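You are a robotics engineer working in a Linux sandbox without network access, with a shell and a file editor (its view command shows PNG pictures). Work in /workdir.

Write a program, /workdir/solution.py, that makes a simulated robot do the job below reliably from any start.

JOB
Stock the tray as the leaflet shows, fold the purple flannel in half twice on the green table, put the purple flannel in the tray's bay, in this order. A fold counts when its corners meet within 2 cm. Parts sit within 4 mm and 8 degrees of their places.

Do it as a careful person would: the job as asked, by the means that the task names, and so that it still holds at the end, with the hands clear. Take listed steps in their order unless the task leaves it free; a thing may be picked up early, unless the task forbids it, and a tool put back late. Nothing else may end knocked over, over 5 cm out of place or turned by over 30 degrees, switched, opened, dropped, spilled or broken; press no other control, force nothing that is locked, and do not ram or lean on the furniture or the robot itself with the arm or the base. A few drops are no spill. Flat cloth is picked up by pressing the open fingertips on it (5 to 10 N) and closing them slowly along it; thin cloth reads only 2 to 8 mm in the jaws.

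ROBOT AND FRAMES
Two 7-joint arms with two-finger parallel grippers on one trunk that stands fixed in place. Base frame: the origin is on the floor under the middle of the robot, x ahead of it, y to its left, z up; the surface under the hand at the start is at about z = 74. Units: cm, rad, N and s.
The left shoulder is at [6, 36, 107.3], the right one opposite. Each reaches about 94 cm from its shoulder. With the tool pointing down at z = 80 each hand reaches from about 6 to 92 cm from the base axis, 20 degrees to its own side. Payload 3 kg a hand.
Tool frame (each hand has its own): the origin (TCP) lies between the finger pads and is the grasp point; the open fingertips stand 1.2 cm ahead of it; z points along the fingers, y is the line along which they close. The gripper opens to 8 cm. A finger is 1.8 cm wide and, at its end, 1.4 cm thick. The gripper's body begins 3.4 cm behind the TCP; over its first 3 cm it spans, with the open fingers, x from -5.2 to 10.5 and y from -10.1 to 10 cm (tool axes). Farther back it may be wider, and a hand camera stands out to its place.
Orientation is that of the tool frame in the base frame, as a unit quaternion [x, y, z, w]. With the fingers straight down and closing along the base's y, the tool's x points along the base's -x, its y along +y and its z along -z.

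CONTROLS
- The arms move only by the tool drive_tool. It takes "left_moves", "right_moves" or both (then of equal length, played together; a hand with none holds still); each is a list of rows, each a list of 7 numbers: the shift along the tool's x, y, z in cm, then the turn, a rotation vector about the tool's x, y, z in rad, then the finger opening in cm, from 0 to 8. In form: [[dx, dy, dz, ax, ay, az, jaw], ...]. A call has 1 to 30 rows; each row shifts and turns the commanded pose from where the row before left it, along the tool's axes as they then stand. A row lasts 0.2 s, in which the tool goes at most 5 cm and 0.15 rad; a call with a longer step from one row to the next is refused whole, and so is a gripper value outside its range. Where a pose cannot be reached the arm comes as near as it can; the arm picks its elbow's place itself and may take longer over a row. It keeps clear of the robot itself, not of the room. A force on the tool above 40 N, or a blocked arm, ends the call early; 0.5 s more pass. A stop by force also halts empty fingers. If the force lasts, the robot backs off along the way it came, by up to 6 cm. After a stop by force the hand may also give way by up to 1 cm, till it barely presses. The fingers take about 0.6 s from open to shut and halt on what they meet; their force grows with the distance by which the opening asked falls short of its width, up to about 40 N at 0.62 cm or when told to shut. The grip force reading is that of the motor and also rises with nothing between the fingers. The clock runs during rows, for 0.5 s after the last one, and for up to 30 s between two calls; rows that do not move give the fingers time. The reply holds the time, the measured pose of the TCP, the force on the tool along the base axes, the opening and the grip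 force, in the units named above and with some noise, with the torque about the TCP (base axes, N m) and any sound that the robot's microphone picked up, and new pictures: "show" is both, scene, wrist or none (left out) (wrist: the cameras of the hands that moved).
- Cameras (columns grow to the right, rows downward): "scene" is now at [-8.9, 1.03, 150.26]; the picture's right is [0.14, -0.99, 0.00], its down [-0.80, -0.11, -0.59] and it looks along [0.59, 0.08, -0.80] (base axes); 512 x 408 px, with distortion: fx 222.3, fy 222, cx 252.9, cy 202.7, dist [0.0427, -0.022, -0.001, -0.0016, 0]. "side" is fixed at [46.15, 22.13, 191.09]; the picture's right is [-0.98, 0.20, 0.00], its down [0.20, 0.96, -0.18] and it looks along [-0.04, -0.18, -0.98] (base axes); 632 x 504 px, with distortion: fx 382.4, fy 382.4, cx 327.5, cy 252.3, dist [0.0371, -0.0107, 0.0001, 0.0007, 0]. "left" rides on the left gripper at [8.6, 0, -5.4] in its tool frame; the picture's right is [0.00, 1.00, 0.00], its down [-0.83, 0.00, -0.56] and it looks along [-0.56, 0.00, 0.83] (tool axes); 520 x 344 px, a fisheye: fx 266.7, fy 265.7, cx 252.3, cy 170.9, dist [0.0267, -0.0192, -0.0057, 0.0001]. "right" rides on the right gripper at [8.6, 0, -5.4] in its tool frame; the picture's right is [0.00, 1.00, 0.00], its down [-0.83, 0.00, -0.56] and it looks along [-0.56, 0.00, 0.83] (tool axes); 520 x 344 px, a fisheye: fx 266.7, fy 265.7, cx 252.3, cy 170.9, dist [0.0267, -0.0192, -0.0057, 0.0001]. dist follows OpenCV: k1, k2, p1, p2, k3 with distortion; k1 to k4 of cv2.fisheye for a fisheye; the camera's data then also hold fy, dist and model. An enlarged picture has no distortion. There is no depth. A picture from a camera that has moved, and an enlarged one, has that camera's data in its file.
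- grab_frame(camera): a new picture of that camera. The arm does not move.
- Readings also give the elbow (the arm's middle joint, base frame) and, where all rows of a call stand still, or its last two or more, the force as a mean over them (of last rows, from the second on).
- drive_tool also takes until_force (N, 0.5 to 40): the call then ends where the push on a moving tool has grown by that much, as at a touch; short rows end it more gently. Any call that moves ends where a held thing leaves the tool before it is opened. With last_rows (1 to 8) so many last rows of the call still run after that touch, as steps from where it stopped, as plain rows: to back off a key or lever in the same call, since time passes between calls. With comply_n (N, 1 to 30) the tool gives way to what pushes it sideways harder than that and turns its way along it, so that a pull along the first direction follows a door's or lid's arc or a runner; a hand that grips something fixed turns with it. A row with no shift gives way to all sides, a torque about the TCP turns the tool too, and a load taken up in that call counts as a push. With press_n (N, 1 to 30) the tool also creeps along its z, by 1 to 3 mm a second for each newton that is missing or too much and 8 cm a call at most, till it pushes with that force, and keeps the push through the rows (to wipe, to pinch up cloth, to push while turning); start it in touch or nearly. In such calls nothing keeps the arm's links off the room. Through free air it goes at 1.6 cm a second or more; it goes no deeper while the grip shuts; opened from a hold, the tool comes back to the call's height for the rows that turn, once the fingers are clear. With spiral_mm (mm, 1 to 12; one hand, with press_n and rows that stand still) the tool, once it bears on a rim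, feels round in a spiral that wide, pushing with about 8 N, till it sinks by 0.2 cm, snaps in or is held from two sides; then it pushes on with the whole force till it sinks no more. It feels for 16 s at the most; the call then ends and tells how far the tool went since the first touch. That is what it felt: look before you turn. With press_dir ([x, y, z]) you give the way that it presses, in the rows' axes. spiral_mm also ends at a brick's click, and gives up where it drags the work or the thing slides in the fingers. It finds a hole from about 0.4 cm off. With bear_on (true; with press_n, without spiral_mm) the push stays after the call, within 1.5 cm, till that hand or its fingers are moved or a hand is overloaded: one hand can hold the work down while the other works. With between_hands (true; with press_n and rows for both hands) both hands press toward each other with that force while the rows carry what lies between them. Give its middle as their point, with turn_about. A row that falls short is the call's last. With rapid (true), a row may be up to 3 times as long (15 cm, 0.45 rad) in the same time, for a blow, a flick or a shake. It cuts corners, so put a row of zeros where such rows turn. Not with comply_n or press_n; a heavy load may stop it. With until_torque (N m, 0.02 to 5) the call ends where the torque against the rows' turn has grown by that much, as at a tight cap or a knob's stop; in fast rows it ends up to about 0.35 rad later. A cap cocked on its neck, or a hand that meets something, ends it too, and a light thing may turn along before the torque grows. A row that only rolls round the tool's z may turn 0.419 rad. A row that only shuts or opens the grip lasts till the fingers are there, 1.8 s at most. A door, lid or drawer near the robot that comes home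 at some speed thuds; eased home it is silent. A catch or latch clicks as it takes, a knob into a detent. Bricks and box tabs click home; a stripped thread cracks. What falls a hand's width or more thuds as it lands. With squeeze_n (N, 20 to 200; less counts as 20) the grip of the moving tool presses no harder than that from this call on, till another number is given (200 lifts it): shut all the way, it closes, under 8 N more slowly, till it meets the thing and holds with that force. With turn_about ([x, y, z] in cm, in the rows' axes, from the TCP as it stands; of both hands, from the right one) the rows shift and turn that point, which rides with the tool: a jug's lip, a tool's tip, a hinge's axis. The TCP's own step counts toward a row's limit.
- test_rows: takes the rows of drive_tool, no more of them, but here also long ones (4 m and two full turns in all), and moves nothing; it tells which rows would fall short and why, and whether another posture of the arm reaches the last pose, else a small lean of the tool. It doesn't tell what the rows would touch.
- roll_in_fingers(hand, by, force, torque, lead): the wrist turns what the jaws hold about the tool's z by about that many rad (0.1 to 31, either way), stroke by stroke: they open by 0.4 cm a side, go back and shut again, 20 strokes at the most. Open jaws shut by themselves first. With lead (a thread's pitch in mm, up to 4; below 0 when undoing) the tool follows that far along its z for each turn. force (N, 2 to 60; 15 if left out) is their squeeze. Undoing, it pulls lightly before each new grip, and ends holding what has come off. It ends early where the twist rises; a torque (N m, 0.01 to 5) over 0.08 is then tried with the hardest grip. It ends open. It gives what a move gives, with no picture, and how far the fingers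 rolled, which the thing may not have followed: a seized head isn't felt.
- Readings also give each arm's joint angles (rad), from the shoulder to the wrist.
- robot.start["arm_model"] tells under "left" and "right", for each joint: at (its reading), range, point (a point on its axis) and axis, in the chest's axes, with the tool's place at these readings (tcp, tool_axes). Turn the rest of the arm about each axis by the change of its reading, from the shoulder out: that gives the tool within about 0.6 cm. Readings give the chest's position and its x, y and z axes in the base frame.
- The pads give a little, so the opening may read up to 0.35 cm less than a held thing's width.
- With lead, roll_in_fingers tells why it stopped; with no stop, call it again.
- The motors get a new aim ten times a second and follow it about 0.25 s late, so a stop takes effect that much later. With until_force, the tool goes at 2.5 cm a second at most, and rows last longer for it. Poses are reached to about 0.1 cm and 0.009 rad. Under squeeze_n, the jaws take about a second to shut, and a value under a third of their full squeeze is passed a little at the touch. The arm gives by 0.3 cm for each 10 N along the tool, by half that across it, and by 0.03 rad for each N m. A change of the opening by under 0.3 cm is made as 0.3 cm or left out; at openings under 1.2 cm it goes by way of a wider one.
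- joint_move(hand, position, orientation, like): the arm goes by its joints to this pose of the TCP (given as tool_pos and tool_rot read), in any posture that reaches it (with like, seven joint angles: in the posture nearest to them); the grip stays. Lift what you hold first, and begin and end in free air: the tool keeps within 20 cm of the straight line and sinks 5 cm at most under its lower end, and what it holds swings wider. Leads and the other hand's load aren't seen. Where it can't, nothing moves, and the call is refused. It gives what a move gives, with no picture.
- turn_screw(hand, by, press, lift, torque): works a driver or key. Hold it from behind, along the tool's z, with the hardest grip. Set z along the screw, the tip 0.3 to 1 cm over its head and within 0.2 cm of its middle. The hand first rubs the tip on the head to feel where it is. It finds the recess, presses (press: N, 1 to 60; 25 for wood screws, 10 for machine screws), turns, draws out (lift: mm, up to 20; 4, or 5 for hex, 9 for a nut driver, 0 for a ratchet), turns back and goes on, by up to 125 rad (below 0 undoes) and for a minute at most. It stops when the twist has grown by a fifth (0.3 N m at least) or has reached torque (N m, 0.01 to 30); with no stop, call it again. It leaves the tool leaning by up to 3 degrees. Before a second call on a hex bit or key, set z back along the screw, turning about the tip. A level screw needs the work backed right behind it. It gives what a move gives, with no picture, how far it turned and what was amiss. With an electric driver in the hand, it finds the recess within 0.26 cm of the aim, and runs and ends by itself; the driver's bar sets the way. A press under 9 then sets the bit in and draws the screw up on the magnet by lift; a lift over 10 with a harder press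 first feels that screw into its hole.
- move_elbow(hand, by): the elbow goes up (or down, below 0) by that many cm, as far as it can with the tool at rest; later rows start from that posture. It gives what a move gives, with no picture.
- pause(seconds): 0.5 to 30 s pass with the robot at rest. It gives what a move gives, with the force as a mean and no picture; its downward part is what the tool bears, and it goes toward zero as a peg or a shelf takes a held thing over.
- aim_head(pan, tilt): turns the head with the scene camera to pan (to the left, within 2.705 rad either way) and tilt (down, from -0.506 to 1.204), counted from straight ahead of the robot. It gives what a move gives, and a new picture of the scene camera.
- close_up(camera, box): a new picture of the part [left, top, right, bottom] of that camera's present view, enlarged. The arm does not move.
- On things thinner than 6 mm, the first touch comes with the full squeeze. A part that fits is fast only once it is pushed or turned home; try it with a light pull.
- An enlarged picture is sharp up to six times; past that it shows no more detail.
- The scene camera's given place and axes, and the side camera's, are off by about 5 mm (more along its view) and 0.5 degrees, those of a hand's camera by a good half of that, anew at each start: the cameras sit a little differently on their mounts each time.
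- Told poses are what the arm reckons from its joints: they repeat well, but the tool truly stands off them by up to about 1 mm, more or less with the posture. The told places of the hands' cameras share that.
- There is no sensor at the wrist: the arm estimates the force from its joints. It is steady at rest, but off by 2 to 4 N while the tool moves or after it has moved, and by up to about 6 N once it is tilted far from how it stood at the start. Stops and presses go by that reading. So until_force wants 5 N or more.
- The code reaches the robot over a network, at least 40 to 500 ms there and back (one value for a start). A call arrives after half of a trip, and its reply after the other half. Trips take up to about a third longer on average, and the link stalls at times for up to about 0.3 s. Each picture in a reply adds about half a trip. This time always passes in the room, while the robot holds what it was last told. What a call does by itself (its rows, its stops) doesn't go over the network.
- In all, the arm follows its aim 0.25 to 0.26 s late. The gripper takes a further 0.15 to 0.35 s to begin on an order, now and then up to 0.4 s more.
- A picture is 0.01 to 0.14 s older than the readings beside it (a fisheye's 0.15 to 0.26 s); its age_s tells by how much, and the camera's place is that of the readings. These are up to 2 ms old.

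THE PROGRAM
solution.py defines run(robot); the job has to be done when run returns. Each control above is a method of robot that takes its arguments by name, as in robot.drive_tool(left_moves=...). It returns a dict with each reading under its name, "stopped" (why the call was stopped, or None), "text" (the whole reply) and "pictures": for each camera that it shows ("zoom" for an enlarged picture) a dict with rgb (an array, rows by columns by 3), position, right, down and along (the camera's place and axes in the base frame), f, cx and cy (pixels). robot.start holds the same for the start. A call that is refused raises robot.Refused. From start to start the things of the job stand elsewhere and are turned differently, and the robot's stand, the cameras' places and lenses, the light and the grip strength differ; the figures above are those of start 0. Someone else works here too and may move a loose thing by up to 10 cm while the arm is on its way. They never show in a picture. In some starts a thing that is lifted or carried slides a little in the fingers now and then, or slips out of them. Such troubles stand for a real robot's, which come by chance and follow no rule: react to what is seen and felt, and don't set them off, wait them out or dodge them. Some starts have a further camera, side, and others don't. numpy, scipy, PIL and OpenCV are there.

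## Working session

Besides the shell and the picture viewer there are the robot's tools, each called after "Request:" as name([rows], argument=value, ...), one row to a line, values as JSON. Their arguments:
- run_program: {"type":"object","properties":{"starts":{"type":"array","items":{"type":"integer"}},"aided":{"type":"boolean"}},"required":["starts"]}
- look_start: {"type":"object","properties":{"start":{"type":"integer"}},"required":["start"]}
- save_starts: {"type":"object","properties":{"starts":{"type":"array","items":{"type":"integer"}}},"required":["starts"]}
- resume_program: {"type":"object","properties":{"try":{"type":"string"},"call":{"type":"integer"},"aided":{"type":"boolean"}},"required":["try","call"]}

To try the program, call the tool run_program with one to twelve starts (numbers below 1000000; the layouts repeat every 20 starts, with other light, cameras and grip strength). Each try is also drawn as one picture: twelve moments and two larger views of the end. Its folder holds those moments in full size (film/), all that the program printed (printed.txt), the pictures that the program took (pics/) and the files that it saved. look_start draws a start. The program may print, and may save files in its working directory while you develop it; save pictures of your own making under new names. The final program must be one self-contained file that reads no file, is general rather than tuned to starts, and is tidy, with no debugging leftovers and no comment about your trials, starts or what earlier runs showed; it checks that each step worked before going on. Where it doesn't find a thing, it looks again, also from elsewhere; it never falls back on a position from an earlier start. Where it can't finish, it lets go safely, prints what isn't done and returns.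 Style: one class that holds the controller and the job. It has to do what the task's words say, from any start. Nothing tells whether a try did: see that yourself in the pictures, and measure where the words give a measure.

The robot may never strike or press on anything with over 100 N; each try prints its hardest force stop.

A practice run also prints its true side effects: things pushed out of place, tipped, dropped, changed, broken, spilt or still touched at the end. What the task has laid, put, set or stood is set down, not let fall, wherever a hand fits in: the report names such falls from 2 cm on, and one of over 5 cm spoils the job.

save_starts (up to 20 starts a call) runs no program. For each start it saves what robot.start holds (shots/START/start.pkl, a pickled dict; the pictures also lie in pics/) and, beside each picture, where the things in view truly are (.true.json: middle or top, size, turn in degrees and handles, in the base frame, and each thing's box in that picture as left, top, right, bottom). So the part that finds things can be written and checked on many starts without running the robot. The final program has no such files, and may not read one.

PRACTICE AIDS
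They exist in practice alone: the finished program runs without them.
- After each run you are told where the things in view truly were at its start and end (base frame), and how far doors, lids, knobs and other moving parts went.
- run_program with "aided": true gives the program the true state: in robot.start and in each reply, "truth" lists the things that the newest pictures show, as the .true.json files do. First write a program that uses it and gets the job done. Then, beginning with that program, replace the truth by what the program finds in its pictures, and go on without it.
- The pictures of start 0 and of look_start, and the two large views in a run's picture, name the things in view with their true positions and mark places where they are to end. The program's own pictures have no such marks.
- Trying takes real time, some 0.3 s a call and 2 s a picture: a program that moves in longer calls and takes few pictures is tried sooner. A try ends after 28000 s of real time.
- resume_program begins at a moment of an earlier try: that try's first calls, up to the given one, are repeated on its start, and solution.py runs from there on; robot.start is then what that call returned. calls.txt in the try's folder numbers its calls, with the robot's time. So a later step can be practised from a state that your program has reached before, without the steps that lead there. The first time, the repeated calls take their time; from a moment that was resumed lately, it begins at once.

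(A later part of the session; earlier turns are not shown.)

```bash
cd /workdir; python3 cv.py '  see' 6 50 runs/025_start{61,55}; sed -n '/calibrate right/,$p' runs/025_start61/log.txt | grep drag | cut -c1-80 | head -13;  sed -n '/t 384/,/t 415/p' runs/025_start51/log.txt | cut -c1-150; grep -h -E 'SHORT|untangle' runs/025_start{54,56,58}/log.txt | cut -c1-150 | head -14
```

```text
  drag [ 62.87 -34.96] flaw 1.4 to [ 63.5 -67. ] turn 57 
  drag [ 84.27 -49.84] flaw 0.9 to [72.5 -2. ] turn 118 
  drag [ 70.82 -42.58] flaw 0.6 to [ 63.5 -67. ] turn -24 
  drag [ 71.25 -28.68] flaw 1.1 to [63.5 -2. ] turn 43 
  drag [ 70.8  -40.82] flaw 1.1 to [ 63.5 -67. ] turn -42 
  drag [ 69.54 -29.89] flaw 1.6 to [63.5 -2. ] turn 32 
  drag [ 68.94 -41.29] flaw 1.1 to [ 63.5 -67. ] turn -31 
  drag [ 67.76 -29.  ] flaw 1.4 to [63.5 -2. ] turn 24 
  drag [ 67.43 -41.31] flaw 1.2 to [ 63.5 -67. ] turn -23 
  drag [ 66.36 -28.69] flaw 1.2 to [63.5 -2. ] turn 17 
  drag [ 65.95 -41.61] flaw 1.2 to [ 63.5 -67. ] turn -15 
  drag [ 84.26 -50.54] flaw 1.3 to [72.5 -2. ] turn 114 
  drag [ 75.05 -27.56] flaw 1.7 to [ 63.5 -67. ] turn 23 LIFT
state 0 t 384.9 area 603
  hover open 0.7 own [[50.7, -29.0, 74.3], [46.7, -48.9, 74.4], [57.0, -54.8, 74.5], [75.9, -33.7, 74.3]]
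  SHORT [6.14 1.94] [array([ 49.44, -26.18,  84.35])]
  untangle left [0.742, 0.869, 0.204, 1.302, -0.194, 0.99, 1.792] [0.96 0.3  0.   2.   0.   1.2  1.8 ]
  SHORT [6.15 1.96] [array([ 49.44, -26.18,  84.35])]
  hover open 0.7 own [[50.7, -29.0, 74.3], [46.7, -48.9, 74.4], [57.0, -54.8, 74.5], [75.9, -33.7, 74.3]]
  SHORT [5.24 0.36 9.59 2.32] [array([ 74.34, -33.27,  77.35]), array([ 50.35, -25.75,  77.35])]
  SHORT [83.82 30.96] [array([ 35.,  65., 112.])]
  untangle left [0.792, 0.262, 0.37, 2.096, -0.133, 0.801, 1.784] [-0.79  0.3   0.    2.    0.    1.2  -0.79]
  see open 0.7 own [[50.7, -29.0, 74.3], [46.7, -48.9, 74.4], [57.0, -54.8, 74.5], [75.9, -33.7, 74.3]]
state 0 t 415.6 area 602
  SHORT [2.81 3.57] [array([ 52.42, -10.64,  84.35])]
  untangle left [2.857, -1.583, -1.583, 1.707, -1.585, 1.562, -1.333] [ 0.79  0.3   0.    2.    0.    1.2  -2.03]
  SHORT [0.86 0.67 0.58 0.11] [array([49.85, -6.7 , 85.68]), array([ 49.6 , -31.42,  85.43])]
  SHORT [0.79 1.47 0.97 1.8 ] [array([50.44, -7.36, 76.62]), array([ 50.81, -32.82,  76.64])]
  SHORT [1.29 2.07 1.57 2.45] [array([50.44, -7.36, 85.62]), array([ 50.81, -32.82,  85.64])]
  SHORT [12.71 10.44] [array([ 28.86, -18.63,  84.35])]
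  untangle left [2.857, -1.48, -1.587, 2.035, -1.499, 1.518, 0.19] [ 1.17  0.3   0.    2.    0.    1.2  -0.57]
  SHORT [ 23.16 153.09  45.26  89.54] [array([ 35.5 ,   1.45, 106.  ]), array([ 35.5 , -23.55, 106.  ])]
  SHORT [87.95 45.28] [array([ 35.,  65., 112.])]
  untangle left [2.044, 0.232, -0.625, 2.208, 0.201, 0.752, 2.075] [-0.79  0.3   0.    2.    0.    1.2  -0.79]
  SHORT [0.67 1.14 0.69 1.62] [array([48.53,  1.07, 77.  ]), array([ 48.6 , -23.03,  76.96])]
  SHORT [0.79 1.22 0.86 1.52] [array([48.53,  1.07, 86.  ]), array([ 48.6 , -23.03,  85.96])]
  SHORT [21.84 13.11] [array([ 33.55, -24.84,  84.35])]
  untangle left [2.857, -1.436, -1.597, 1.819, -1.449, 1.515, 0.374] [ 1.15  0.3   0.    2.    0.    1.2  -0.24]
```

View /workdir/v/a.png

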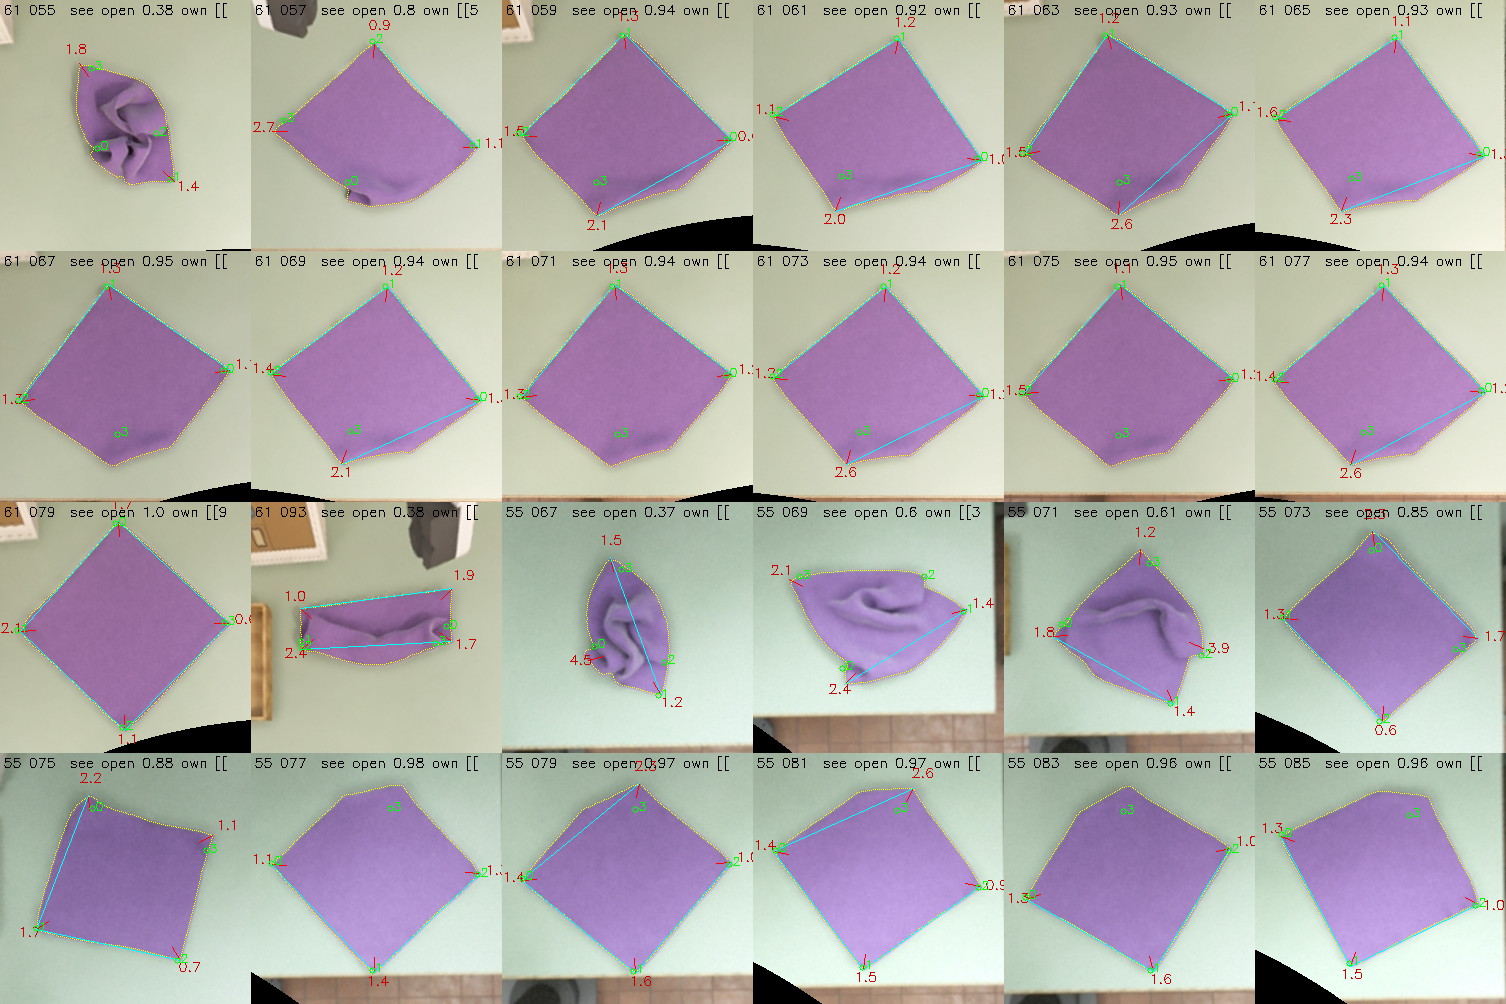

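```bash
cd /workdir; ls; wc -l src/*.py; cat src/c_job.py
```

```text
base.py
build.py
cam.py
cv.py
dv.py
e1.py
e10.py
e11.py
e12.py
e2.py
e3.py
e4.py
e5.py
e6.py
e7.py
e8.py
e9.py
ed.py
fitlib.py
g1.py
g2.py
g3.py
g4.py
g5.py
ga.py
gb.py
gc.py
ik.py
lab.pkl
m.py
m_cloth.py
m_exp.py
mont.py
p1.py
p2.py
p3.py
p4.py
p5.py
p6.py
p7.py
p8.py
pics
runs
shots
solution.py
src
src_bak1
start0
summ.py
t1.py
t10.py
t11.py
t12.py
t13.py
t2.py
t3.py
t4.py
t5.py
t6.py
t7.py
t8.py
t9.py
tt.py
v
  106 src/a2_cloth.py
  563 src/a_vision.py
   85 src/b_plan.py
  633 src/c_job.py
  303 src/d_cloth.py
    9 src/e_main.py
   43 src/z_debug.py
 1742 total


# ---------------------------------------------------------------- the controller and the job

class WelcomeTrayJob:
    """Moves both arms, keeps track of what the cameras have shown, and does the job step by step."""

    def __init__(self, robot):
        self.robot = robot
        self.reading = robot.start
        self.jaw = dict.fromkeys(SHOULDERS, 8.0)
        self.mounts = {camera: np.zeros(6) for camera in ('scene', 'left', 'right')}
        self.scene = self.tray = self.leaflet = self.order = None
        self.parts = {}
        self.votes = {}
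        self.tries = dict.fromkeys(SHAPES, 0)
        self.stocked = set()
        self.spare_spots = []
        self.front = self.right = self.flannel = self.dragged = None
        self.areas = []
        self.laid = False
        self.random = np.random.default_rng(0)
        self.folds = 0
        self.fold_yaw = 0

    # ------------------------------------------------------------ moving

    def tool(self, hand):
        X = pose(self.reading[hand + '_tool_pos'])
        X[:3, :3] = Rotation.from_quat(self.reading[hand + '_tool_rot']).as_matrix()
        return X

    def gap(self, hand):
        return self.reading[hand + '_finger_gap']

    def rows(self, paths, step, turn=8.2):
        """Rows for paths given as {hand: [(pose, opening), ...]}, all of one length and played together."""
        now = {hand: self.tool(hand) for hand in paths}
        rows = {hand: [] for hand in paths}
        for stage in zip(*paths.values()):
            ways = [apart(now[hand], X) for hand, (X, _) in zip(paths, stage)]
            count = int(max(max(far / step, angle / turn) for far, angle in ways)) + 1
            for hand, (X, opening) in zip(paths, stage):
                shift = now[hand][:3, :3].T @ (X[:3, 3] - now[hand][:3, 3]) / count
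                spin = Rotation.from_matrix(now[hand][:3, :3].T @ X[:3, :3]).as_rotvec() / count
                rows[hand] += [[*Rotation.from_rotvec(-i * spin).apply(shift), *spin, opening] for i in range(count)]
                now[hand] = X
        return {hand: np.array(rows[hand]).tolist() for hand in rows}

    def drive(self, paths, step=4.5, rest=1, **options):
        """Plays the paths; tells whether all hands got to their ends without a stop."""
        rows = self.rows(paths, step)
        way = max(apart(self.tool(hand), path[-1][0])[0] for hand, path in paths.items())
        for hand, path in paths.items():
            self.jaw[hand] = float(path[-1][1])
            rows[hand] += [[0.0] * 6 + [self.jaw[hand]]] * rest
        for first in range(0, len(rows[hand]), 30):
            self.reading = self.robot.drive_tool(
                **{hand + '_moves': rows[hand][first:first + 30] for hand in rows}, **options)
            if self.reading['stopped']:
                if 'as was asked' not in self.reading['stopped']: log('  STOP', self.reading['stopped'][:110])  #DBG
                return False
        misses = np.array([apart(self.tool(hand), path[-1][0]) for hand, path in paths.items()])
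        if not (misses < (0.6 + 0.02 * way, 4)).all(): log('  SHORT', misses.ravel(), [p[-1][0][:3, 3] for p in paths.values()])  #DBG
        return bool((misses < (0.6 + 0.02 * way, 4)).all())

    def move(self, hand, poses, opening=None, **options):
        opening = self.jaw[hand] if opening is None else opening
        return self.drive({hand: [(X, opening) for X in poses]}, **options)

    def grip(self, hand, opening):
        self.jaw[hand] = opening
        self.reading = self.robot.drive_tool(**{hand + '_moves': [[0.0] * 6 + [opening]] * 2})

    def way_to(self, hand, end):
        """A route on which the hand passes over all the things."""
        start = self.tool(hand)
        body = corners_of(hand_boxes(np.eye(4), 8))
        height = OVER_PARTS - min((body @ X[2, :3]).min() for X in route(hand, start, end, 0))
        for extra in (0, 5, 10, 15, 20):
            poses = route(hand, start, end, height + extra)
            if self.leaflet is None or min(box_distance(box, apply(self.leaflet, LEAFLET_SKIN)).min()
                                           for X in poses[:-1] for box in hand_boxes(X, 8)[-3:]) > 1:
                break
        return poses

    def travel(self, hand, end, opening=None):
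        poses = self.way_to(hand, end)
        opening = self.jaw[hand] if opening is None else opening
        if self.drive({hand: [(poses[0], self.jaw[hand])] + [(X, opening) for X in poses[1:]]}, rest=2):
            return True
        if self.reading['stopped']:
            return False
        self.untangle(hand, poses[-2])
        return self.move(hand, [end], opening, rest=2)

    def carry(self, shape, held, end):
        """Brings the part in the left hand to the end pose, a little above whatever lies under its way."""
        obstacles, poses = self.obstacles(), route('left', self.tool('left'), end @ inv(held), 0)
        floor = TABLE + 2 if len(self.parts) == len(SHAPES) - 1 else OVER_PARTS
        heights = []
        for X in poses[:-1]:
            boxes = hand_boxes(X, self.gap('left')) + [(X @ held, shape.low, shape.high)]
            near = np.vstack([obstacles[norm(obstacles[:, :2] - X[:2, 3], axis=1) < 26], (0, 0, 0)])
            lifts = floor - corners_of(boxes)[:, 2].min() + np.arange(14)
            heights.append(X[2, 3] + next((lift for lift in lifts if min(
                box_distance(box, near - lift * UP).min() for box in boxes) > 1.6), lifts[-1]))
        heights = np.maximum(maximum_filter1d(heights, 3), [self.tool('left')[2, 3]] + [0] * (len(heights) - 1))
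        over = [raised(X, z - X[2, 3]) for X, z in zip(poses, heights)]
        if not self.move('left', over + poses[-1:], step=3.5, rest=2) and not self.reading['stopped']:
            self.move('left', [raised(self.tool('left'), 15)])
            self.untangle('left', raised(poses[-1], 15))
            self.move('left', poses[-1:], rest=2)

    def untangle(self, hand, X):
        """Goes by the joints to a pose in free air that the rows didn't reach, with the elbow up."""
        side = np.sign(SHOULDERS[hand][1])
        azimuth, roll = np.radians([heading(X[:3, 3] - SHOULDERS[hand]), wrist_roll(hand, X)])
        like = [-side * azimuth, 0.3, 0, 2, 0, 1.2, side * roll]
        log('  untangle', hand, self.reading[hand + '_joint angles'], np.round(like, 2))  #DBG
        try:
            self.reading = self.robot.joint_move(hand=hand, position=X[:3, 3].tolist(), like=list(map(float, like)),
                                                 orientation=Rotation.from_matrix(X[:3, :3]).as_quat().tolist())
        except self.robot.Refused:
            pass

    def park(self, *hands):
        for hand in hands or SHOULDERS:
            if apart(self.tool(hand), PARKED[hand])[0] > 2:
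                self.travel(hand, PARKED[hand], 8)

    # ------------------------------------------------------------ looking

    def view_of(self, camera, picture):
        boxes = [box for hand in SHOULDERS
                 for box in hand_boxes(self.tool(hand), self.gap(hand))[:7 if hand == camera else None]]
        if self.leaflet is not None:
            boxes.append((self.leaflet @ FACE, (-1.5, -FACE_HALF - 2, -2), (6, FACE_HALF + 2, FACE_HEIGHT + 1.5)))
        return make_view(picture, self.mounts[camera], boxes)

    def look(self, camera):
        reply = self.robot.grab_frame(camera=camera)
        note(self, reply)  #DBG
        return self.view_of(camera, reply['pictures'][camera])

    def look_closer(self, camera, view, points):
        """An enlarged picture of the part of the camera's present view that holds the points."""
        pixels = project(view, points)
        size = np.array(view.rgb.shape[1::-1])
        half = np.clip((np.ptp(pixels, axis=0) / size).max() / 2, 0.09, 0.5) * size
        centre = np.clip((pixels.min(0) + pixels.max(0)) / 2, half, size - half)
        reply = self.robot.close_up(camera=camera, box=[int(edge) for edge in (*(centre - half), *(centre + half))])
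        return self.view_of(camera, reply['pictures']['zoom'])

    def viewpoint(self, target, yaw, distance, pitch=0, above=0):
        """The pose from which a hand's camera has the target at that distance and angle above its axis."""
        X = hand_pose((0, 0, 0), yaw, pitch * bearing(yaw))
        across, ahead = distance * bearing(124 - above)
        return pose(target - apply(X, (8.6 + across, 0, ahead - 5.4))) @ X

    def look_down(self, hand, target, distance, turn=0, above=0):
        """Views the target as steeply as the hand's reach allows."""
        yaw = heading(target - SHOULDERS[hand]) + turn
        poses = [self.viewpoint(target, yaw, distance, pitch, above) for pitch in (-22, -12, 0, 12)]
        self.travel(hand, max(poses, key=lambda X: min(reach_margin(hand, X), 1.5)), 8)
        return self.look(hand)

    def obstacles(self, but=None, loose=False):
        """Points all over the things on the table; with loose, not those of the tray and what is stocked in it."""
        points = [apply(self.leaflet, LEAFLET_SKIN)] + [apply(self.tray, TRAY_SKIN)] * (not loose)
        return np.vstack(points + [apply(X, SHAPES[name].skin) for name, X in self.parts.items()
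                                   if name != but and not (loose and name in self.stocked)])

    def part_boxes(self, but=None):
        """What may hide the given part or, without one, the tray."""
        boxes = [(X, SHAPES[name].low, SHAPES[name].high) for name, X in self.parts.items() if name != but]
        return boxes + [(self.tray, *block) for block in TRAY_BLOCKS if but]

    def ground(self, name, xy):
        """The height of what a part with its middle over xy rests on."""
        x, y, _ = apply(inv(self.tray), at(xy, 0))
        if abs(x) > 11 or abs(y) > 18:
            return TABLE
        if name == 'soap' and 'dish' in self.parts and norm(xy[:2] - self.parts['dish'][:2, 3]) < 1.5:
            return self.parts['dish'][2, 3] + 0.5
        sockets = HOLES if name in BOTTLES else [TUMBLER_HOLE] if name == 'tumbler' else [RECESS]
        if y < 3 or norm(np.array(sockets) - (x, y), axis=1).min() < 0.6:
            return TABLE + FLOOR
        return TABLE + (1.4 if x < 0 and y < 12.4 else DECK)

    def survey(self):
        """Finds the tray, the leaflet and the parts with the head's camera, turning it until they show."""
        self.park()
        for pan, tilt in ((0.1, 0.88), (0.35, 0.8), (-0.2, 0.8), (0.1, 0.65)):
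            self.reading = self.robot.aim_head(pan=pan, tilt=tilt)
            self.scene = self.look('scene')
            tray = find_tray(self.scene)
            if self.order is None:
                self.leaflet = None
                self.scene = self.view_of('scene', self.scene.picture)
                leaflet = find_leaflet(self.scene)
                if leaflet is not None:
                    rim = apply(leaflet, FACE_CORNERS * (1, 1.1, 1.05))
                    self.order = read_leaflet(self.look_closer('scene', self.scene, rim), leaflet)
                    self.leaflet = leaflet
                    self.scene = self.view_of('scene', self.scene.picture)
            if tray is not None and self.order is not None:
                if self.tray is None or apart(tray, self.tray)[0] > 1.5:
                    self.move_tray(tray)
                return
        raise LookupError('the tray or the leaflet was not found')

    def survey_parts(self):
        """Looks over the whole table in enlarged pictures for the parts that aren't in their places yet."""
        self.survey()
        centres = [self.tray[:3, 3] + (-8, y, 0) for y in (27, -5, -37)]
        views = [self.look_closer('scene', self.scene, centre + grid((-19, 16), (-19, 19), [0]).reshape(-1, 3))
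                 for centre in centres]
        for name in set(SHAPES) - self.stocked:
            found = [self.match(view, name, xy) for view, centre in zip(views, centres)
                     for xy in colour_spots(view, name, centre, (34, 28)) if self.on_table(xy)]
            merit, X = max(found, key=lambda match: match[0] - 0.15 * (match[1][2, 3] > TABLE + 0.3), default=(0, None))
            self.parts.pop(name, None)
            self.votes.pop(name, None)
            if merit > 0.5:
                self.parts[name] = X
                log('survey', name, '%.2f' % merit, err(name, X))  #DBG
        around = np.vstack([disc(radius, TABLE) for radius in (1.5, 4)])
        spots = apply(self.tray, at(grid((-19, -10, 0), np.arange(-37, 38, 9.0)).reshape(-1, 2), 0))
        self.spare_spots = [spot for spot in spots if share(self.scene, 'table', around + at(spot, 0)).mean() > 0.8]

    def on_table(self, xy):
        """Whether the table or the tray shows on nearly all sides of the place."""
        around = at(xy, 0) + np.stack([disc(radius, TABLE) for radius in (2.5, 4, 5.5, 7)])
        ground = sum(share(self.scene, colour, around) for colour in ('table', 'wood', 'flannel'))
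        return (ground.max(0) > 0.5).mean() > 0.55

    def match(self, view, name, xy):
        """The merit and the pose of the part if it stands, lies or leans near xy."""
        close = view.picture.get('model') == 'fisheye'
        boxes, z = self.part_boxes(name) if close else (), self.ground(name, xy)
        merit, X = match_part(view, name, xy, z, False, boxes)
        if merit < 0.78 and name != 'dish':
            fallen = match_part(view, name, xy, z, True, boxes)
            if fallen[0] > merit + (0.15 if name == 'soap' else 0.05):
                merit, X = fallen
        if close and 0.4 < merit < 0.85 and (abs(apply(inv(self.tray), at(xy, 0))[:2]) < (15, 22)).all():
            low = min(self.ground(name, xy + 2.5 * bearing(way)) for way in range(0, 360, 90))
            leaning = match_leaning(view, name, X, low, boxes)
            if leaning[0] > max(merit + 0.07, 0.75) and tilt_of(leaning[1]) > UPRIGHT + 2:
                return leaning
        return merit, X

    def sight(self, name, view):
        """Finds the part in a hand's view, where it was or else nearby, and notes its pose."""
        shape, before = SHAPES[name], self.parts.get(name)
        near = view.eye if before is None else apply(before, shape.middle)
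        merit, X = (0, None) if before is None else fit_part(view, name, before, self.part_boxes(name))
        if before is not None and merit < 0.85:
            merit, X = max((merit, X), self.match(view, name, near[:2]), key=lambda match: match[0])
< truncated lines 335-448 >
...OLE, 0, FLOOR)
        return self.tray @ standing(RECESS, 0, FLOOR + 0.5 * (name == 'soap'))

    def release_pose(self, name, turn):
        """The part's pose when the jaws open. The hand leans away from the bottles to get the soap low enough."""
        if name == 'soap':
            return self.goal(name) @ pose((0, 0.15, 3.32 - GRASPS[name][0].pose[2, 3]), (9.5, 0, 0)) @ pose(turn=(0, 0, turn))
        return self.goal(name) @ pose(turn=(0, 0, turn))

    def picks(self, name):
        """The grasps that the left hand can make of the part as it rests now, as (cost, grasp), cheapest first."""
        X, obstacles, picks = self.parts[name], self.obstacles(name), []
        for grasp in GRASPS[name]:
            if tilt_of(X @ grasp.pose) > 140 and (grasp.width > 1 or tilt_of(X) < UPRIGHT):
                Y = hand_at(X, grasp)
                cost = self.strain('left', Y, grasp.opening, obstacles) + abs(grasp.pitch) / 60
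                cost += 10 * abs((X @ grasp.pose)[2, 1]) + abs(wrist_roll('left', Y) + 20) / 400
                picks.append((cost + min(apart(self.tool('left'), Y)[1], 30) / 150, grasp))
        return sorted((pick for pick in picks if pick[0] < np.inf), key=lambda pick: pick[0])

    def plan(self, name, aside):
        """A grasp that takes the part to its place or else to a spare spot, where it can be gripped anew."""
        picks, options = self.picks(name), []
        finals = [pick for pick in picks if pick[1].final and not aside and tilt_of(self.parts[name]) < UPRIGHT]
        turns = range(0, 360, 30) if name == 'tumbler' else (0,) if name in BOTTLES else (0, 180)
        obstacles = self.obstacles(name) if SHAPES[name].round else self.obstacles(name, loose=True)
        for (cost, grasp), turn in itertools.product(finals[:4 if name == 'tumbler' else None], turns):
            end = self.release_pose(name, turn) @ grasp.pose
            yaw = abs(yaw_and_lean(inv(self.tray) @ end)[0])
            # A label that is seen from a little to the side shows one of its edges sharply.
            off = abs(yaw - 35) + 50 * (yaw < 20) if name in BOTTLES else yaw if name == 'tumbler' else 0
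            if off < 90:
                cost += self.strain('left', end, grasp.width + 1, obstacles, 0.1) + off / 50
                options.append(SimpleNamespace(cost=cost, grasp=grasp, turn=turn, spot=None))
        if all(option.cost == np.inf for option in options):
            for cost, grasp in picks[:6]:
                cost_there, spot = self.spare_pose(name, grasp)
                options.append(SimpleNamespace(cost=cost + cost_there, grasp=grasp, turn=None, spot=spot))
        return min((option for option in options if option.cost < np.inf), key=lambda option: option.cost, default=None)

    def spare_pose(self, name, grasp):
        """The cost and the pose for standing the part on a free spot or, failing that, for laying it there."""
        shape, obstacles, options = SHAPES[name], self.obstacles(name), [(np.inf, None)]
        attitudes = [(0, np.eye(4))]
        if shape.round:
            attitudes.append((20, resting_poses(shape, (0, 0), 0, True)[0]))
        elif name == 'soap':
            attitudes += [(2, pose((0, 0, 0.9), (lean, 0, 0))) for lean in (-35, 35)]
        spots = [(0, apply(self.tray, at(BAY, FLOOR)))] + [(1, spot) for spot in self.spare_spots]
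        spots = [spot for spot in spots if norm(obstacles[:, :2] - spot[1][:2], axis=1).min() > 7]
        for (off_bay, spot), (price, attitude), yaw in itertools.product(spots[:6], attitudes, range(0, 360, 30)):
            X, way = standing(spot, yaw, spot[2]) @ attitude, heading(spot - SHOULDERS['left'])
            if tilt_of(X) > 80:
                cost = 5 * (not off_bay) + abs(wrap(heading(-X[:2, 2]) - way)) / 45
            else:
                cost = off_bay + abs(wrap(yaw_and_lean(X @ grasp.pose)[0] - way)) / 90
            if price + cost < options[-1][0] and tilt_of(X @ grasp.pose) > 95:
                cost += price + self.strain('left', X @ grasp.pose, grasp.width + 1.5, obstacles, 0.5)
                options += [(cost, X)] * int(cost < options[-1][0])
        return options[-1]

    def search_for(self, name):
        """Looks for a missing part with the head, then with the left hand from above the table."""
        self.survey_parts()
        for x, y in itertools.product((-16, 4), (28, 6, -16, -38)):
            if name not in self.parts:
                self.sight(name, self.look_down('left', self.tray[:3, 3] + (x, y, 0), 34))
        return name in self.parts

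    def approach(self, name, aside):
        """Hovers over the part and looks until its pose holds still; returns the plan for it."""
        turns = [-50, 0]
        for attempt in range(8):
            if name not in self.parts and not self.search_for(name):
                return None
            if name in BOTTLES and name not in self.votes and tilt_of(self.parts[name]) < UPRIGHT:
                place = self.parts[name][:3, 3]
                self.parts[name] = standing(place, heading(SHOULDERS['left'] - place), place[2])
            before, plan = self.parts[name], self.plan(name, aside)
            if plan is not None:
                log('  plan', 'cost %.1f pitch %d' % (plan.cost, plan.grasp.pitch), 'yaw %.0f' % yaw_and_lean(before @ plan.grasp.pose)[0], 'spot %s tilt %.0f' % (plan.spot[:3, 3], tilt_of(plan.spot)) if plan.spot is not None else 'place yaw %.0f' % yaw_and_lean(self.release_pose(name, plan.turn) @ plan.grasp.pose)[0])  #DBG
                self.travel('left', hand_at(before, plan.grasp) @ HOVER, plan.grasp.opening)
                view = self.look('left')
            elif turns:
                log('  no plan')  #DBG
                view = self.look_down('left', apply(before, SHAPES[name].middle), 26, turns.pop())
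            else:
                return None
            if not self.sight(name, view):
                del self.parts[name]
                continue
            self.sight_neighbours(name, view)
            if plan is not None and (plan.spot is None or attempt > 0):
                X = hand_at(self.parts[name], plan.grasp)
                far, angle = apart(self.tool('left'), X @ HOVER)
                if (far < 1.5 and angle < 15 and (plan.spot is not None or tilt_of(self.parts[name]) < UPRIGHT)
                        and self.strain('left', X, plan.grasp.opening, self.obstacles(name)) < np.inf):
                    return plan
        return None

    def holds(self, grasp):
        return abs(self.gap('left') - grasp.width) < min(0.4, 0.65 * grasp.width)

    def pick(self, name, plan):
        """Lowers the open hand round the part, sees that it rests as planned, and shuts the jaws."""
        grasp, before = plan.grasp, self.parts[name]
        X = hand_at(before, grasp)
        self.move('left', [X @ pose((0, 0, -5.5))], rest=0)
        if self.move('left', [X], step=1, until_force=9):
            view = self.look('left')
            merit, found = self.in_hand(name, view, inv(X) @ before)
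            turn = doubt = 0
            if merit > 0.45 and name in self.votes and plan.spot is None:
                self.votes[name] /= 2
                place = at((self.tool('left') @ found)[:2, 3], before[2, 3])
                self.parts[name] = self.turn_by_label(name, view, pose(place))
                turn, doubt = heading((inv(before) @ self.parts[name])[:2, 0]), label_turn(self.votes[name])[1]
                log('  label turn %.0f doubt %.0f' % (turn, doubt), err(name, self.parts[name]))  #DBG
            if merit > 0.45 and (abs(turn) < 18 and doubt < 12 or self.tries[name] > 2):
                self.grip('left', 0)
                log('  grip', self.gap('left'), self.reading['left_grip_force'])  #DBG
                if self.holds(grasp):
                    plan.held = inv(grasp.pose) @ pose(turn=(0, 0, turn))
                    return True
                self.grip('left', grasp.opening)
        self.move('left', [X @ HOVER])
        return False

    def in_hand(self, name, view, held):
        """How the part sits between the fingers, as a pose in the tool's frame, and the merit of that find."""
        shape, tool = SHAPES[name], self.tool('left')
        lines = part_lines(shape, name in self.votes)
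        poses = [tool @ pose(turn=(0, pitch, 0)) @ held for pitch in span(20, 4)]
        shifts = grid(span(0.75, 0.15), [0], np.arange(-0.6, 2, 0.15)).reshape(-1, 3) @ tool[:3, :3].T
        merit, X = search(view, lines, poses, shifts, name, shape.middle)
        fits = []
        for start in (held, inv(tool) @ X):
            def place(x):
                return tool @ pose(x[:3], x[3:]) @ start

            x, support = fit_edges([view], lines, place, (0.2, 0.1, 0.3, 0.3, 2, 4 if shape.round else 0.5), (6, 4, 3, 2))
            fits.append((support, inv(tool) @ place(x)))
        support, found = fits[1] if fits[1][0] > fits[0][0] + 0.08 else fits[0]
        log('  held %.2f %.2f %.2f' % (merit, fits[0][0], fits[1][0]), 'dev', dev(found, held), err(name, tool @ found)); dump(self, view, name, tool @ found)  #DBG
        return (merit + support) / 2, found

    def seat(self, name, plan):
        """The pose at which the part is let go, and how deep that lies under the rim that it has to pass."""
        if plan.spot is not None:
            return plan.spot, 0
        return self.release_pose(name, plan.turn), {'soap': 0, 'dish': 0.8}.get(name, DECK - FLOOR)

    def line_up(self, name, plan):
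        """Carries the part over its seat and looks at both; tells whether it is still held."""
        shape = SHAPES[name]
        for _ in range(3):
            seat, depth = self.seat(name, plan)
            end = raised(seat, depth + 3)
            if apart(self.tool('left') @ plan.held, end)[0] > 3:
                self.carry(shape, plan.held, end)
            else:
                self.move('left', [end @ inv(plan.held)], rest=2)
            if not self.holds(plan.grasp):
                log('  LOST', self.gap('left'))  #DBG
                return False
            view = self.look('left')
            merit, found = self.in_hand(name, view, plan.held)
            plan.held = found if merit > 0.5 else plan.held
            load = [(self.tool('left') @ plan.held, shape.low, shape.high)]
            if plan.spot is None and not self.sight_tray(view, load):
                self.move('left', [raised(self.tool('left'), 12)], rest=2)
                self.sight_tray(self.look('left'))
            if apart(self.tool('left') @ plan.held, raised(self.seat(name, plan)[0], depth + 3))[0] < 2:
                break
        return True

    def set_down(self, name, plan):
        """Lowers the part until it bears, a little aside where it meets a rim; tells whether it got to its seat."""
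        self.parts.pop(name, None)
        for nudge in NUDGES:
            if not (self.line_up(name, plan) if nudge == (0, 0) else self.holds(plan.grasp)):
                return False
            seat, depth = self.seat(name, plan)
            X = seat @ inv(plan.held)
            X = pose(X[:3, :3] @ at(nudge, 0) * (1, 1, 0)) @ X
            dished = name == 'soap' and plan.spot is None
            self.move('left', [raised(X, depth + 0.7)], step=2)
            self.move('left', [raised(X, 0 if dished else -0.35 if depth else -0.8)], step=0.25, until_force=6)
            above = self.tool('left')[2, 3] - X[2, 3]
            log('  down', nudge, 'above %.2f' % above, self.reading['left_ft_force'])  #DBG
            if above < 0.4 or depth == 0:
                self.parts[name] = self.goal(name) if dished else seat
                return self.holds(plan.grasp)
            self.move('left', [raised(self.tool('left'), 0.8)], step=1, rest=2)
        return False

    def let_go(self, width):
        self.grip('left', min(width + 1.1, 8))
        self.move('left', [self.tool('left') @ HOVER], step=2.5, rest=2)

    def in_place(self, name):
        """Whether the part, as last seen, sits in its place. From above, a label's turn shows only roughly."""
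        offset = inv(self.goal(name)) @ self.parts[name]
        turn = 0 if name == 'tumbler' else wrap(heading(offset[:, 0]), 0, 360 if name in BOTTLES else 180)
        doubt = 10 + label_turn(self.votes[name])[1] if name in self.votes else 0
        log('  check', offset[:3, 3], 'turn %.1f doubt %.0f' % (turn, doubt))  #DBG
        return (norm(offset[:3, 3]) < (0.7 if name == 'soap' else 0.4) and abs(turn) < 8 + doubt
                and tilt_of(offset) < UPRIGHT)

    def stock_part(self, name, aside=False):
        """One try at bringing the part to its place, or at least nearer to it."""
        self.tries[name] += 1
        plan = self.approach(name, aside)
        if plan is None and not aside and self.tries[name] > 1:
            self.make_room(name)
        if plan is None or not self.pick(name, plan):
            return False
        if not self.set_down(name, plan) and self.holds(plan.grasp):
            plan.spot = self.spare_pose(name, plan.grasp)[1]
            if plan.spot is not None:
                self.set_down(name, plan)
        self.let_go(plan.grasp.width)
        self.votes.pop(name, None)
        if name in self.parts and (name == 'soap' or abs(plan.grasp.pitch) > 60):
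            view = self.look_down('left', self.parts[name][:3, 3], 22)
        else:
            view = self.look('left')
        if name in self.parts and plan.spot is None:
            self.sight_tray(view)
        if not self.sight(name, view):
            self.parts.pop(name, None)
            return False
        return self.in_place(name)

    def make_room(self, name):
        """Sets aside the nearest loose part that may keep the hand from this one."""
        gaps = {other: apart(X, self.parts[name])[0] for other, X in self.parts.items()
                if name in self.parts and other != name and other not in self.stocked}
        if gaps and min(gaps.values()) < 12:
            self.stock_part(min(gaps, key=gaps.get), aside=True)

    def set_up(self):
        """Finds the things and learns how the head's and the left hand's camera sit."""
        stations = ((-55, 22, 0), (0, 30, -15), (0, 18, 0), (55, 22, 0))
        for target in ((0, 11, DECK), (-3, 6, DECK)):
            self.survey()
            if self.calibrate_hand('left', target, stations):
                break
        self.park()
        self.calibrate_head()
        self.survey_parts()

    def stock_tray(self):
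        """Takes the leaflet's steps in their order, with several tries for each part."""
        for step in (self.order, ['tumbler'], ['dish'], ['soap']):
            for name in list(step) * 7:
                if name not in self.stocked and (name != 'soap' or 'dish' in self.stocked):
                    log(name, 't', self.reading['t'])  #DBG
                    if self.stock_part(name):
                        self.stocked.add(name)
```

```bash
cd /workdir; sed -n 225,385p src/c_job.py
```

```text
            if merit > 0.5:
                self.parts[name] = X
                log('survey', name, '%.2f' % merit, err(name, X))  #DBG
        around = np.vstack([disc(radius, TABLE) for radius in (1.5, 4)])
        spots = apply(self.tray, at(grid((-19, -10, 0), np.arange(-37, 38, 9.0)).reshape(-1, 2), 0))
        self.spare_spots = [spot for spot in spots if share(self.scene, 'table', around + at(spot, 0)).mean() > 0.8]

    def on_table(self, xy):
        """Whether the table or the tray shows on nearly all sides of the place."""
        around = at(xy, 0) + np.stack([disc(radius, TABLE) for radius in (2.5, 4, 5.5, 7)])
        ground = sum(share(self.scene, colour, around) for colour in ('table', 'wood', 'flannel'))
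        return (ground.max(0) > 0.5).mean() > 0.55

    def match(self, view, name, xy):
        """The merit and the pose of the part if it stands, lies or leans near xy."""
        close = view.picture.get('model') == 'fisheye'
        boxes, z = self.part_boxes(name) if close else (), self.ground(name, xy)
        merit, X = match_part(view, name, xy, z, False, boxes)
        if merit < 0.78 and name != 'dish':
            fallen = match_part(view, name, xy, z, True, boxes)
            if fallen[0] > merit + (0.15 if name == 'soap' else 0.05):
                merit, X = fallen
        if close and 0.4 < merit < 0.85 and (abs(apply(inv(self.tray), at(xy, 0))[:2]) < (15, 22)).all():
            low = min(self.ground(name, xy + 2.5 * bearing(way)) for way in range(0, 360, 90))
            leaning = match_leaning(view, name, X, low, boxes)
            if leaning[0] > max(merit + 0.07, 0.75) and tilt_of(leaning[1]) > UPRIGHT + 2:
                return leaning
        return merit, X

    def sight(self, name, view):
        """Finds the part in a hand's view, where it was or else nearby, and notes its pose."""
        shape, before = SHAPES[name], self.parts.get(name)
        near = view.eye if before is None else apply(before, shape.middle)
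        merit, X = (0, None) if before is None else fit_part(view, name, before, self.part_boxes(name))
        if before is not None and merit < 0.85:
            merit, X = max((merit, X), self.match(view, name, near[:2]), key=lambda match: match[0])
        if merit < 0.72:
            for xy in colour_spots(view, name, near, (24, 24)):
                merit, X = max((merit, X), self.match(view, name, xy), key=lambda match: match[0])
        if merit < 0.55:
            log('  not seen', name, '%.2f' % merit); dump(self, view, name, X)  #DBG
            return False
        if before is None or norm(apply(X, shape.middle) - near) > 1:
            self.votes.pop(name, None)
        if tilt_of(X) < UPRIGHT and name in BOTTLES:
            X = self.turn_by_label(name, view, standing(X[:2, 3], 0, X[2, 3]))
        elif tilt_of(X) < UPRIGHT and before is not None:
            turn = heading(before[:, 0]) - heading(X[:, 0])
            X = X @ pose(turn=(0, 0, turn if shape.round else 180 * round(turn / 180)))
        self.parts[name] = X
        log('  sight', name, '%.2f' % merit, err(name, X)); dump(self, view, name, X)  #DBG
        return True

    def turn_by_label(self, name, view, X):
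        boxes = self.part_boxes(name)
        self.votes[name] = self.votes.get(name, 0) + label_votes(view, X, boxes)
        turn, doubt = label_turn(self.votes[name])
        X = X @ pose(turn=(0, 0, turn))
        if doubt < 12:
            X = fit_flat([view], part_lines(BOTTLE, True), X, (4, 3, 2), (0.2, 0.2, 5), boxes)[0]
        return X

    def sight_neighbours(self, name, view):
        """Sharpens the places of the parts that stand close to the given one."""
        for other, X in list(self.parts.items()):
            if (other != name and other not in self.stocked and tilt_of(X) < UPRIGHT
                    and apart(X, self.parts[name])[0] < 12
                    and in_sight(view, apply(X, SHAPES[other].skin), self.part_boxes(other)).mean() > 0.6):
                merit, found = self.match(view, other, X[:2, 3])
                if merit > 0.72 and tilt_of(found) < UPRIGHT:
                    self.parts[other] = found

    def sight_tray(self, view, boxes=()):
        """Fits the tray anew in a hand's view; the parts in it go along."""
        boxes = self.part_boxes() + list(boxes)
        X, support = fit_flat([view], tray_lines, self.tray, (7, 4, 3, 2), (0.3, 0.3, 1), boxes)
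        for turns, shifts in ((span(4, 1), level_shifts(2, 0.15)), (span(20, 2), level_shifts(11, 0.4))):
            if support < 0.8:
                poses = [self.tray @ pose(turn=(0, 0, turn)) for turn in turns]
                start = search(view, tray_lines, poses, shifts, 'wood', (0, 0, DECK), boxes)[1]
                found = fit_flat([view], tray_lines, start, (7, 4, 3, 2), boxes=boxes)
                X, support = found if found[1] > support + 0.1 else (X, support)
        log('  tray %.2f' % support, err('tray', X)); dump(self, view, 'tray', X)  #DBG
        if support > 0.63:
            self.move_tray(X)
        return support > 0.63

    def move_tray(self, X):
        for name in self.stocked & set(self.parts):
            self.parts[name] = X @ inv(self.tray) @ self.parts[name]
        self.tray = X

    def calibrate(self, camera, views, free_tray):
        """Fits how the camera truly sits on its mount, from views of the tray."""
        mount, tray = self.mounts[camera], self.tray
        before = mount.copy()

        def place(x):
            mount[:] = before + x[:6]
            return tray @ pose(at(x[6:], 0), (0, 0, x[8])) if free_tray else tray

        spread = ([0.5] * 6 if camera == 'scene' else [0.3] * 6) + [1, 1, 2] * free_tray
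        x, support = fit_edges(views, tray_lines, place, spread, (9, 6, 4, 3, 2, 2), self.part_boxes())
        self.tray = place(x if support > 0.55 else 0 * x)
        for view in views:
            view.eye = camera_frame(view)[0]
        log('calibrate', camera, mount, '%.2f' % support, err('tray', self.tray))  #DBG
        return support > 0.55

    def calibrate_hand(self, hand, target, stations):
        """Views the tray from the stations (yaw, distance, pitch) that the hand can get to."""
        views = []
        for station in stations:
            X = self.viewpoint(apply(self.tray, target), *station)
            if self.strain(hand, X, 8, self.obstacles(), 2) < np.inf and self.travel(hand, X, 8):
                views.append(self.look(hand))
                if hand == 'left' and len(views) == 1:
                    self.tray = search(views[0], tray_lines, [self.tray @ pose(turn=(0, 0, turn))
                                                              for turn in span(6, 1)], level_shifts(5, 0.25))[1]
        return len(views) > 1 and self.calibrate(hand, views, hand == 'left')

    def calibrate_head(self):
        """Brings the head's camera into line with where the left hand has seen the tray."""
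        view = self.look_closer('scene', self.look('scene'), apply(self.tray, TRAY_SKIN * 1.3))
        seen = search(view, tray_lines, [self.tray], level_shifts(4, 0.15))[1]
        right, down = project(view, seen[:3, 3]) - project(view, self.tray[:3, 3])
        self.mounts['scene'][3:5] += np.degrees((-down, right)) / view.picture['f']
        self.calibrate('scene', [view], False)

    # ------------------------------------------------------------ stocking the tray

    def strain(self, hand, X, opening, obstacles, least=0.2):
        """A cost for bringing the hand to X along its fingers: infinite if it doesn't fit or can't reach."""
        reach = min(reach_margin(hand, X), reach_margin(hand, X @ HOVER))
        boxes = hand_boxes(X, opening)
        if reach < 0 or corners_of(boxes)[:, 2].min() < TABLE + 0.1:
            return np.inf
        near = obstacles[norm(obstacles - X[:3, 3], axis=1) < 28]
        near = np.vstack([near + back * X[:3, 2] for back in (0, 2.5, 5, 7.5)] + [[(0, 0, 0)]])
        room = np.array([box_distance(box, near).min() for box in boxes])
        if room.min() < least:
            return np.inf
        return 1 / room[:6].min() + 0.3 / room[6:].min() + 1 / (reach + 1)

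    def goal(self, name):
        """Where the leaflet wants the part; the bottles' labels face the tray's front."""
        if name in BOTTLES:
            return self.tray @ standing(HOLES[self.order.index(name)], 180, FLOOR)
        if name == 'tumbler':
            return self.tray @ standing(TUMBLER_HOLE, 0, FLOOR)
        return self.tray @ standing(RECESS, 0, FLOOR + 0.5 * (name == 'soap'))

    def release_pose(self, name, turn):
        """The part's pose when the jaws open. The hand leans away from the bottles to get the soap low enough."""
        if name == 'soap':
            return self.goal(name) @ pose((0, 0.15, 3.32 - GRASPS[name][0].pose[2, 3]), (9.5, 0, 0)) @ pose(turn=(0, 0, turn))
        return self.goal(name) @ pose(turn=(0, 0, turn))

    def picks(self, name):
        """The grasps that the left hand can make of the part as it rests now, as (cost, grasp), cheapest first."""
        X, obstacles, picks = self.parts[name], self.obstacles(name), []
```

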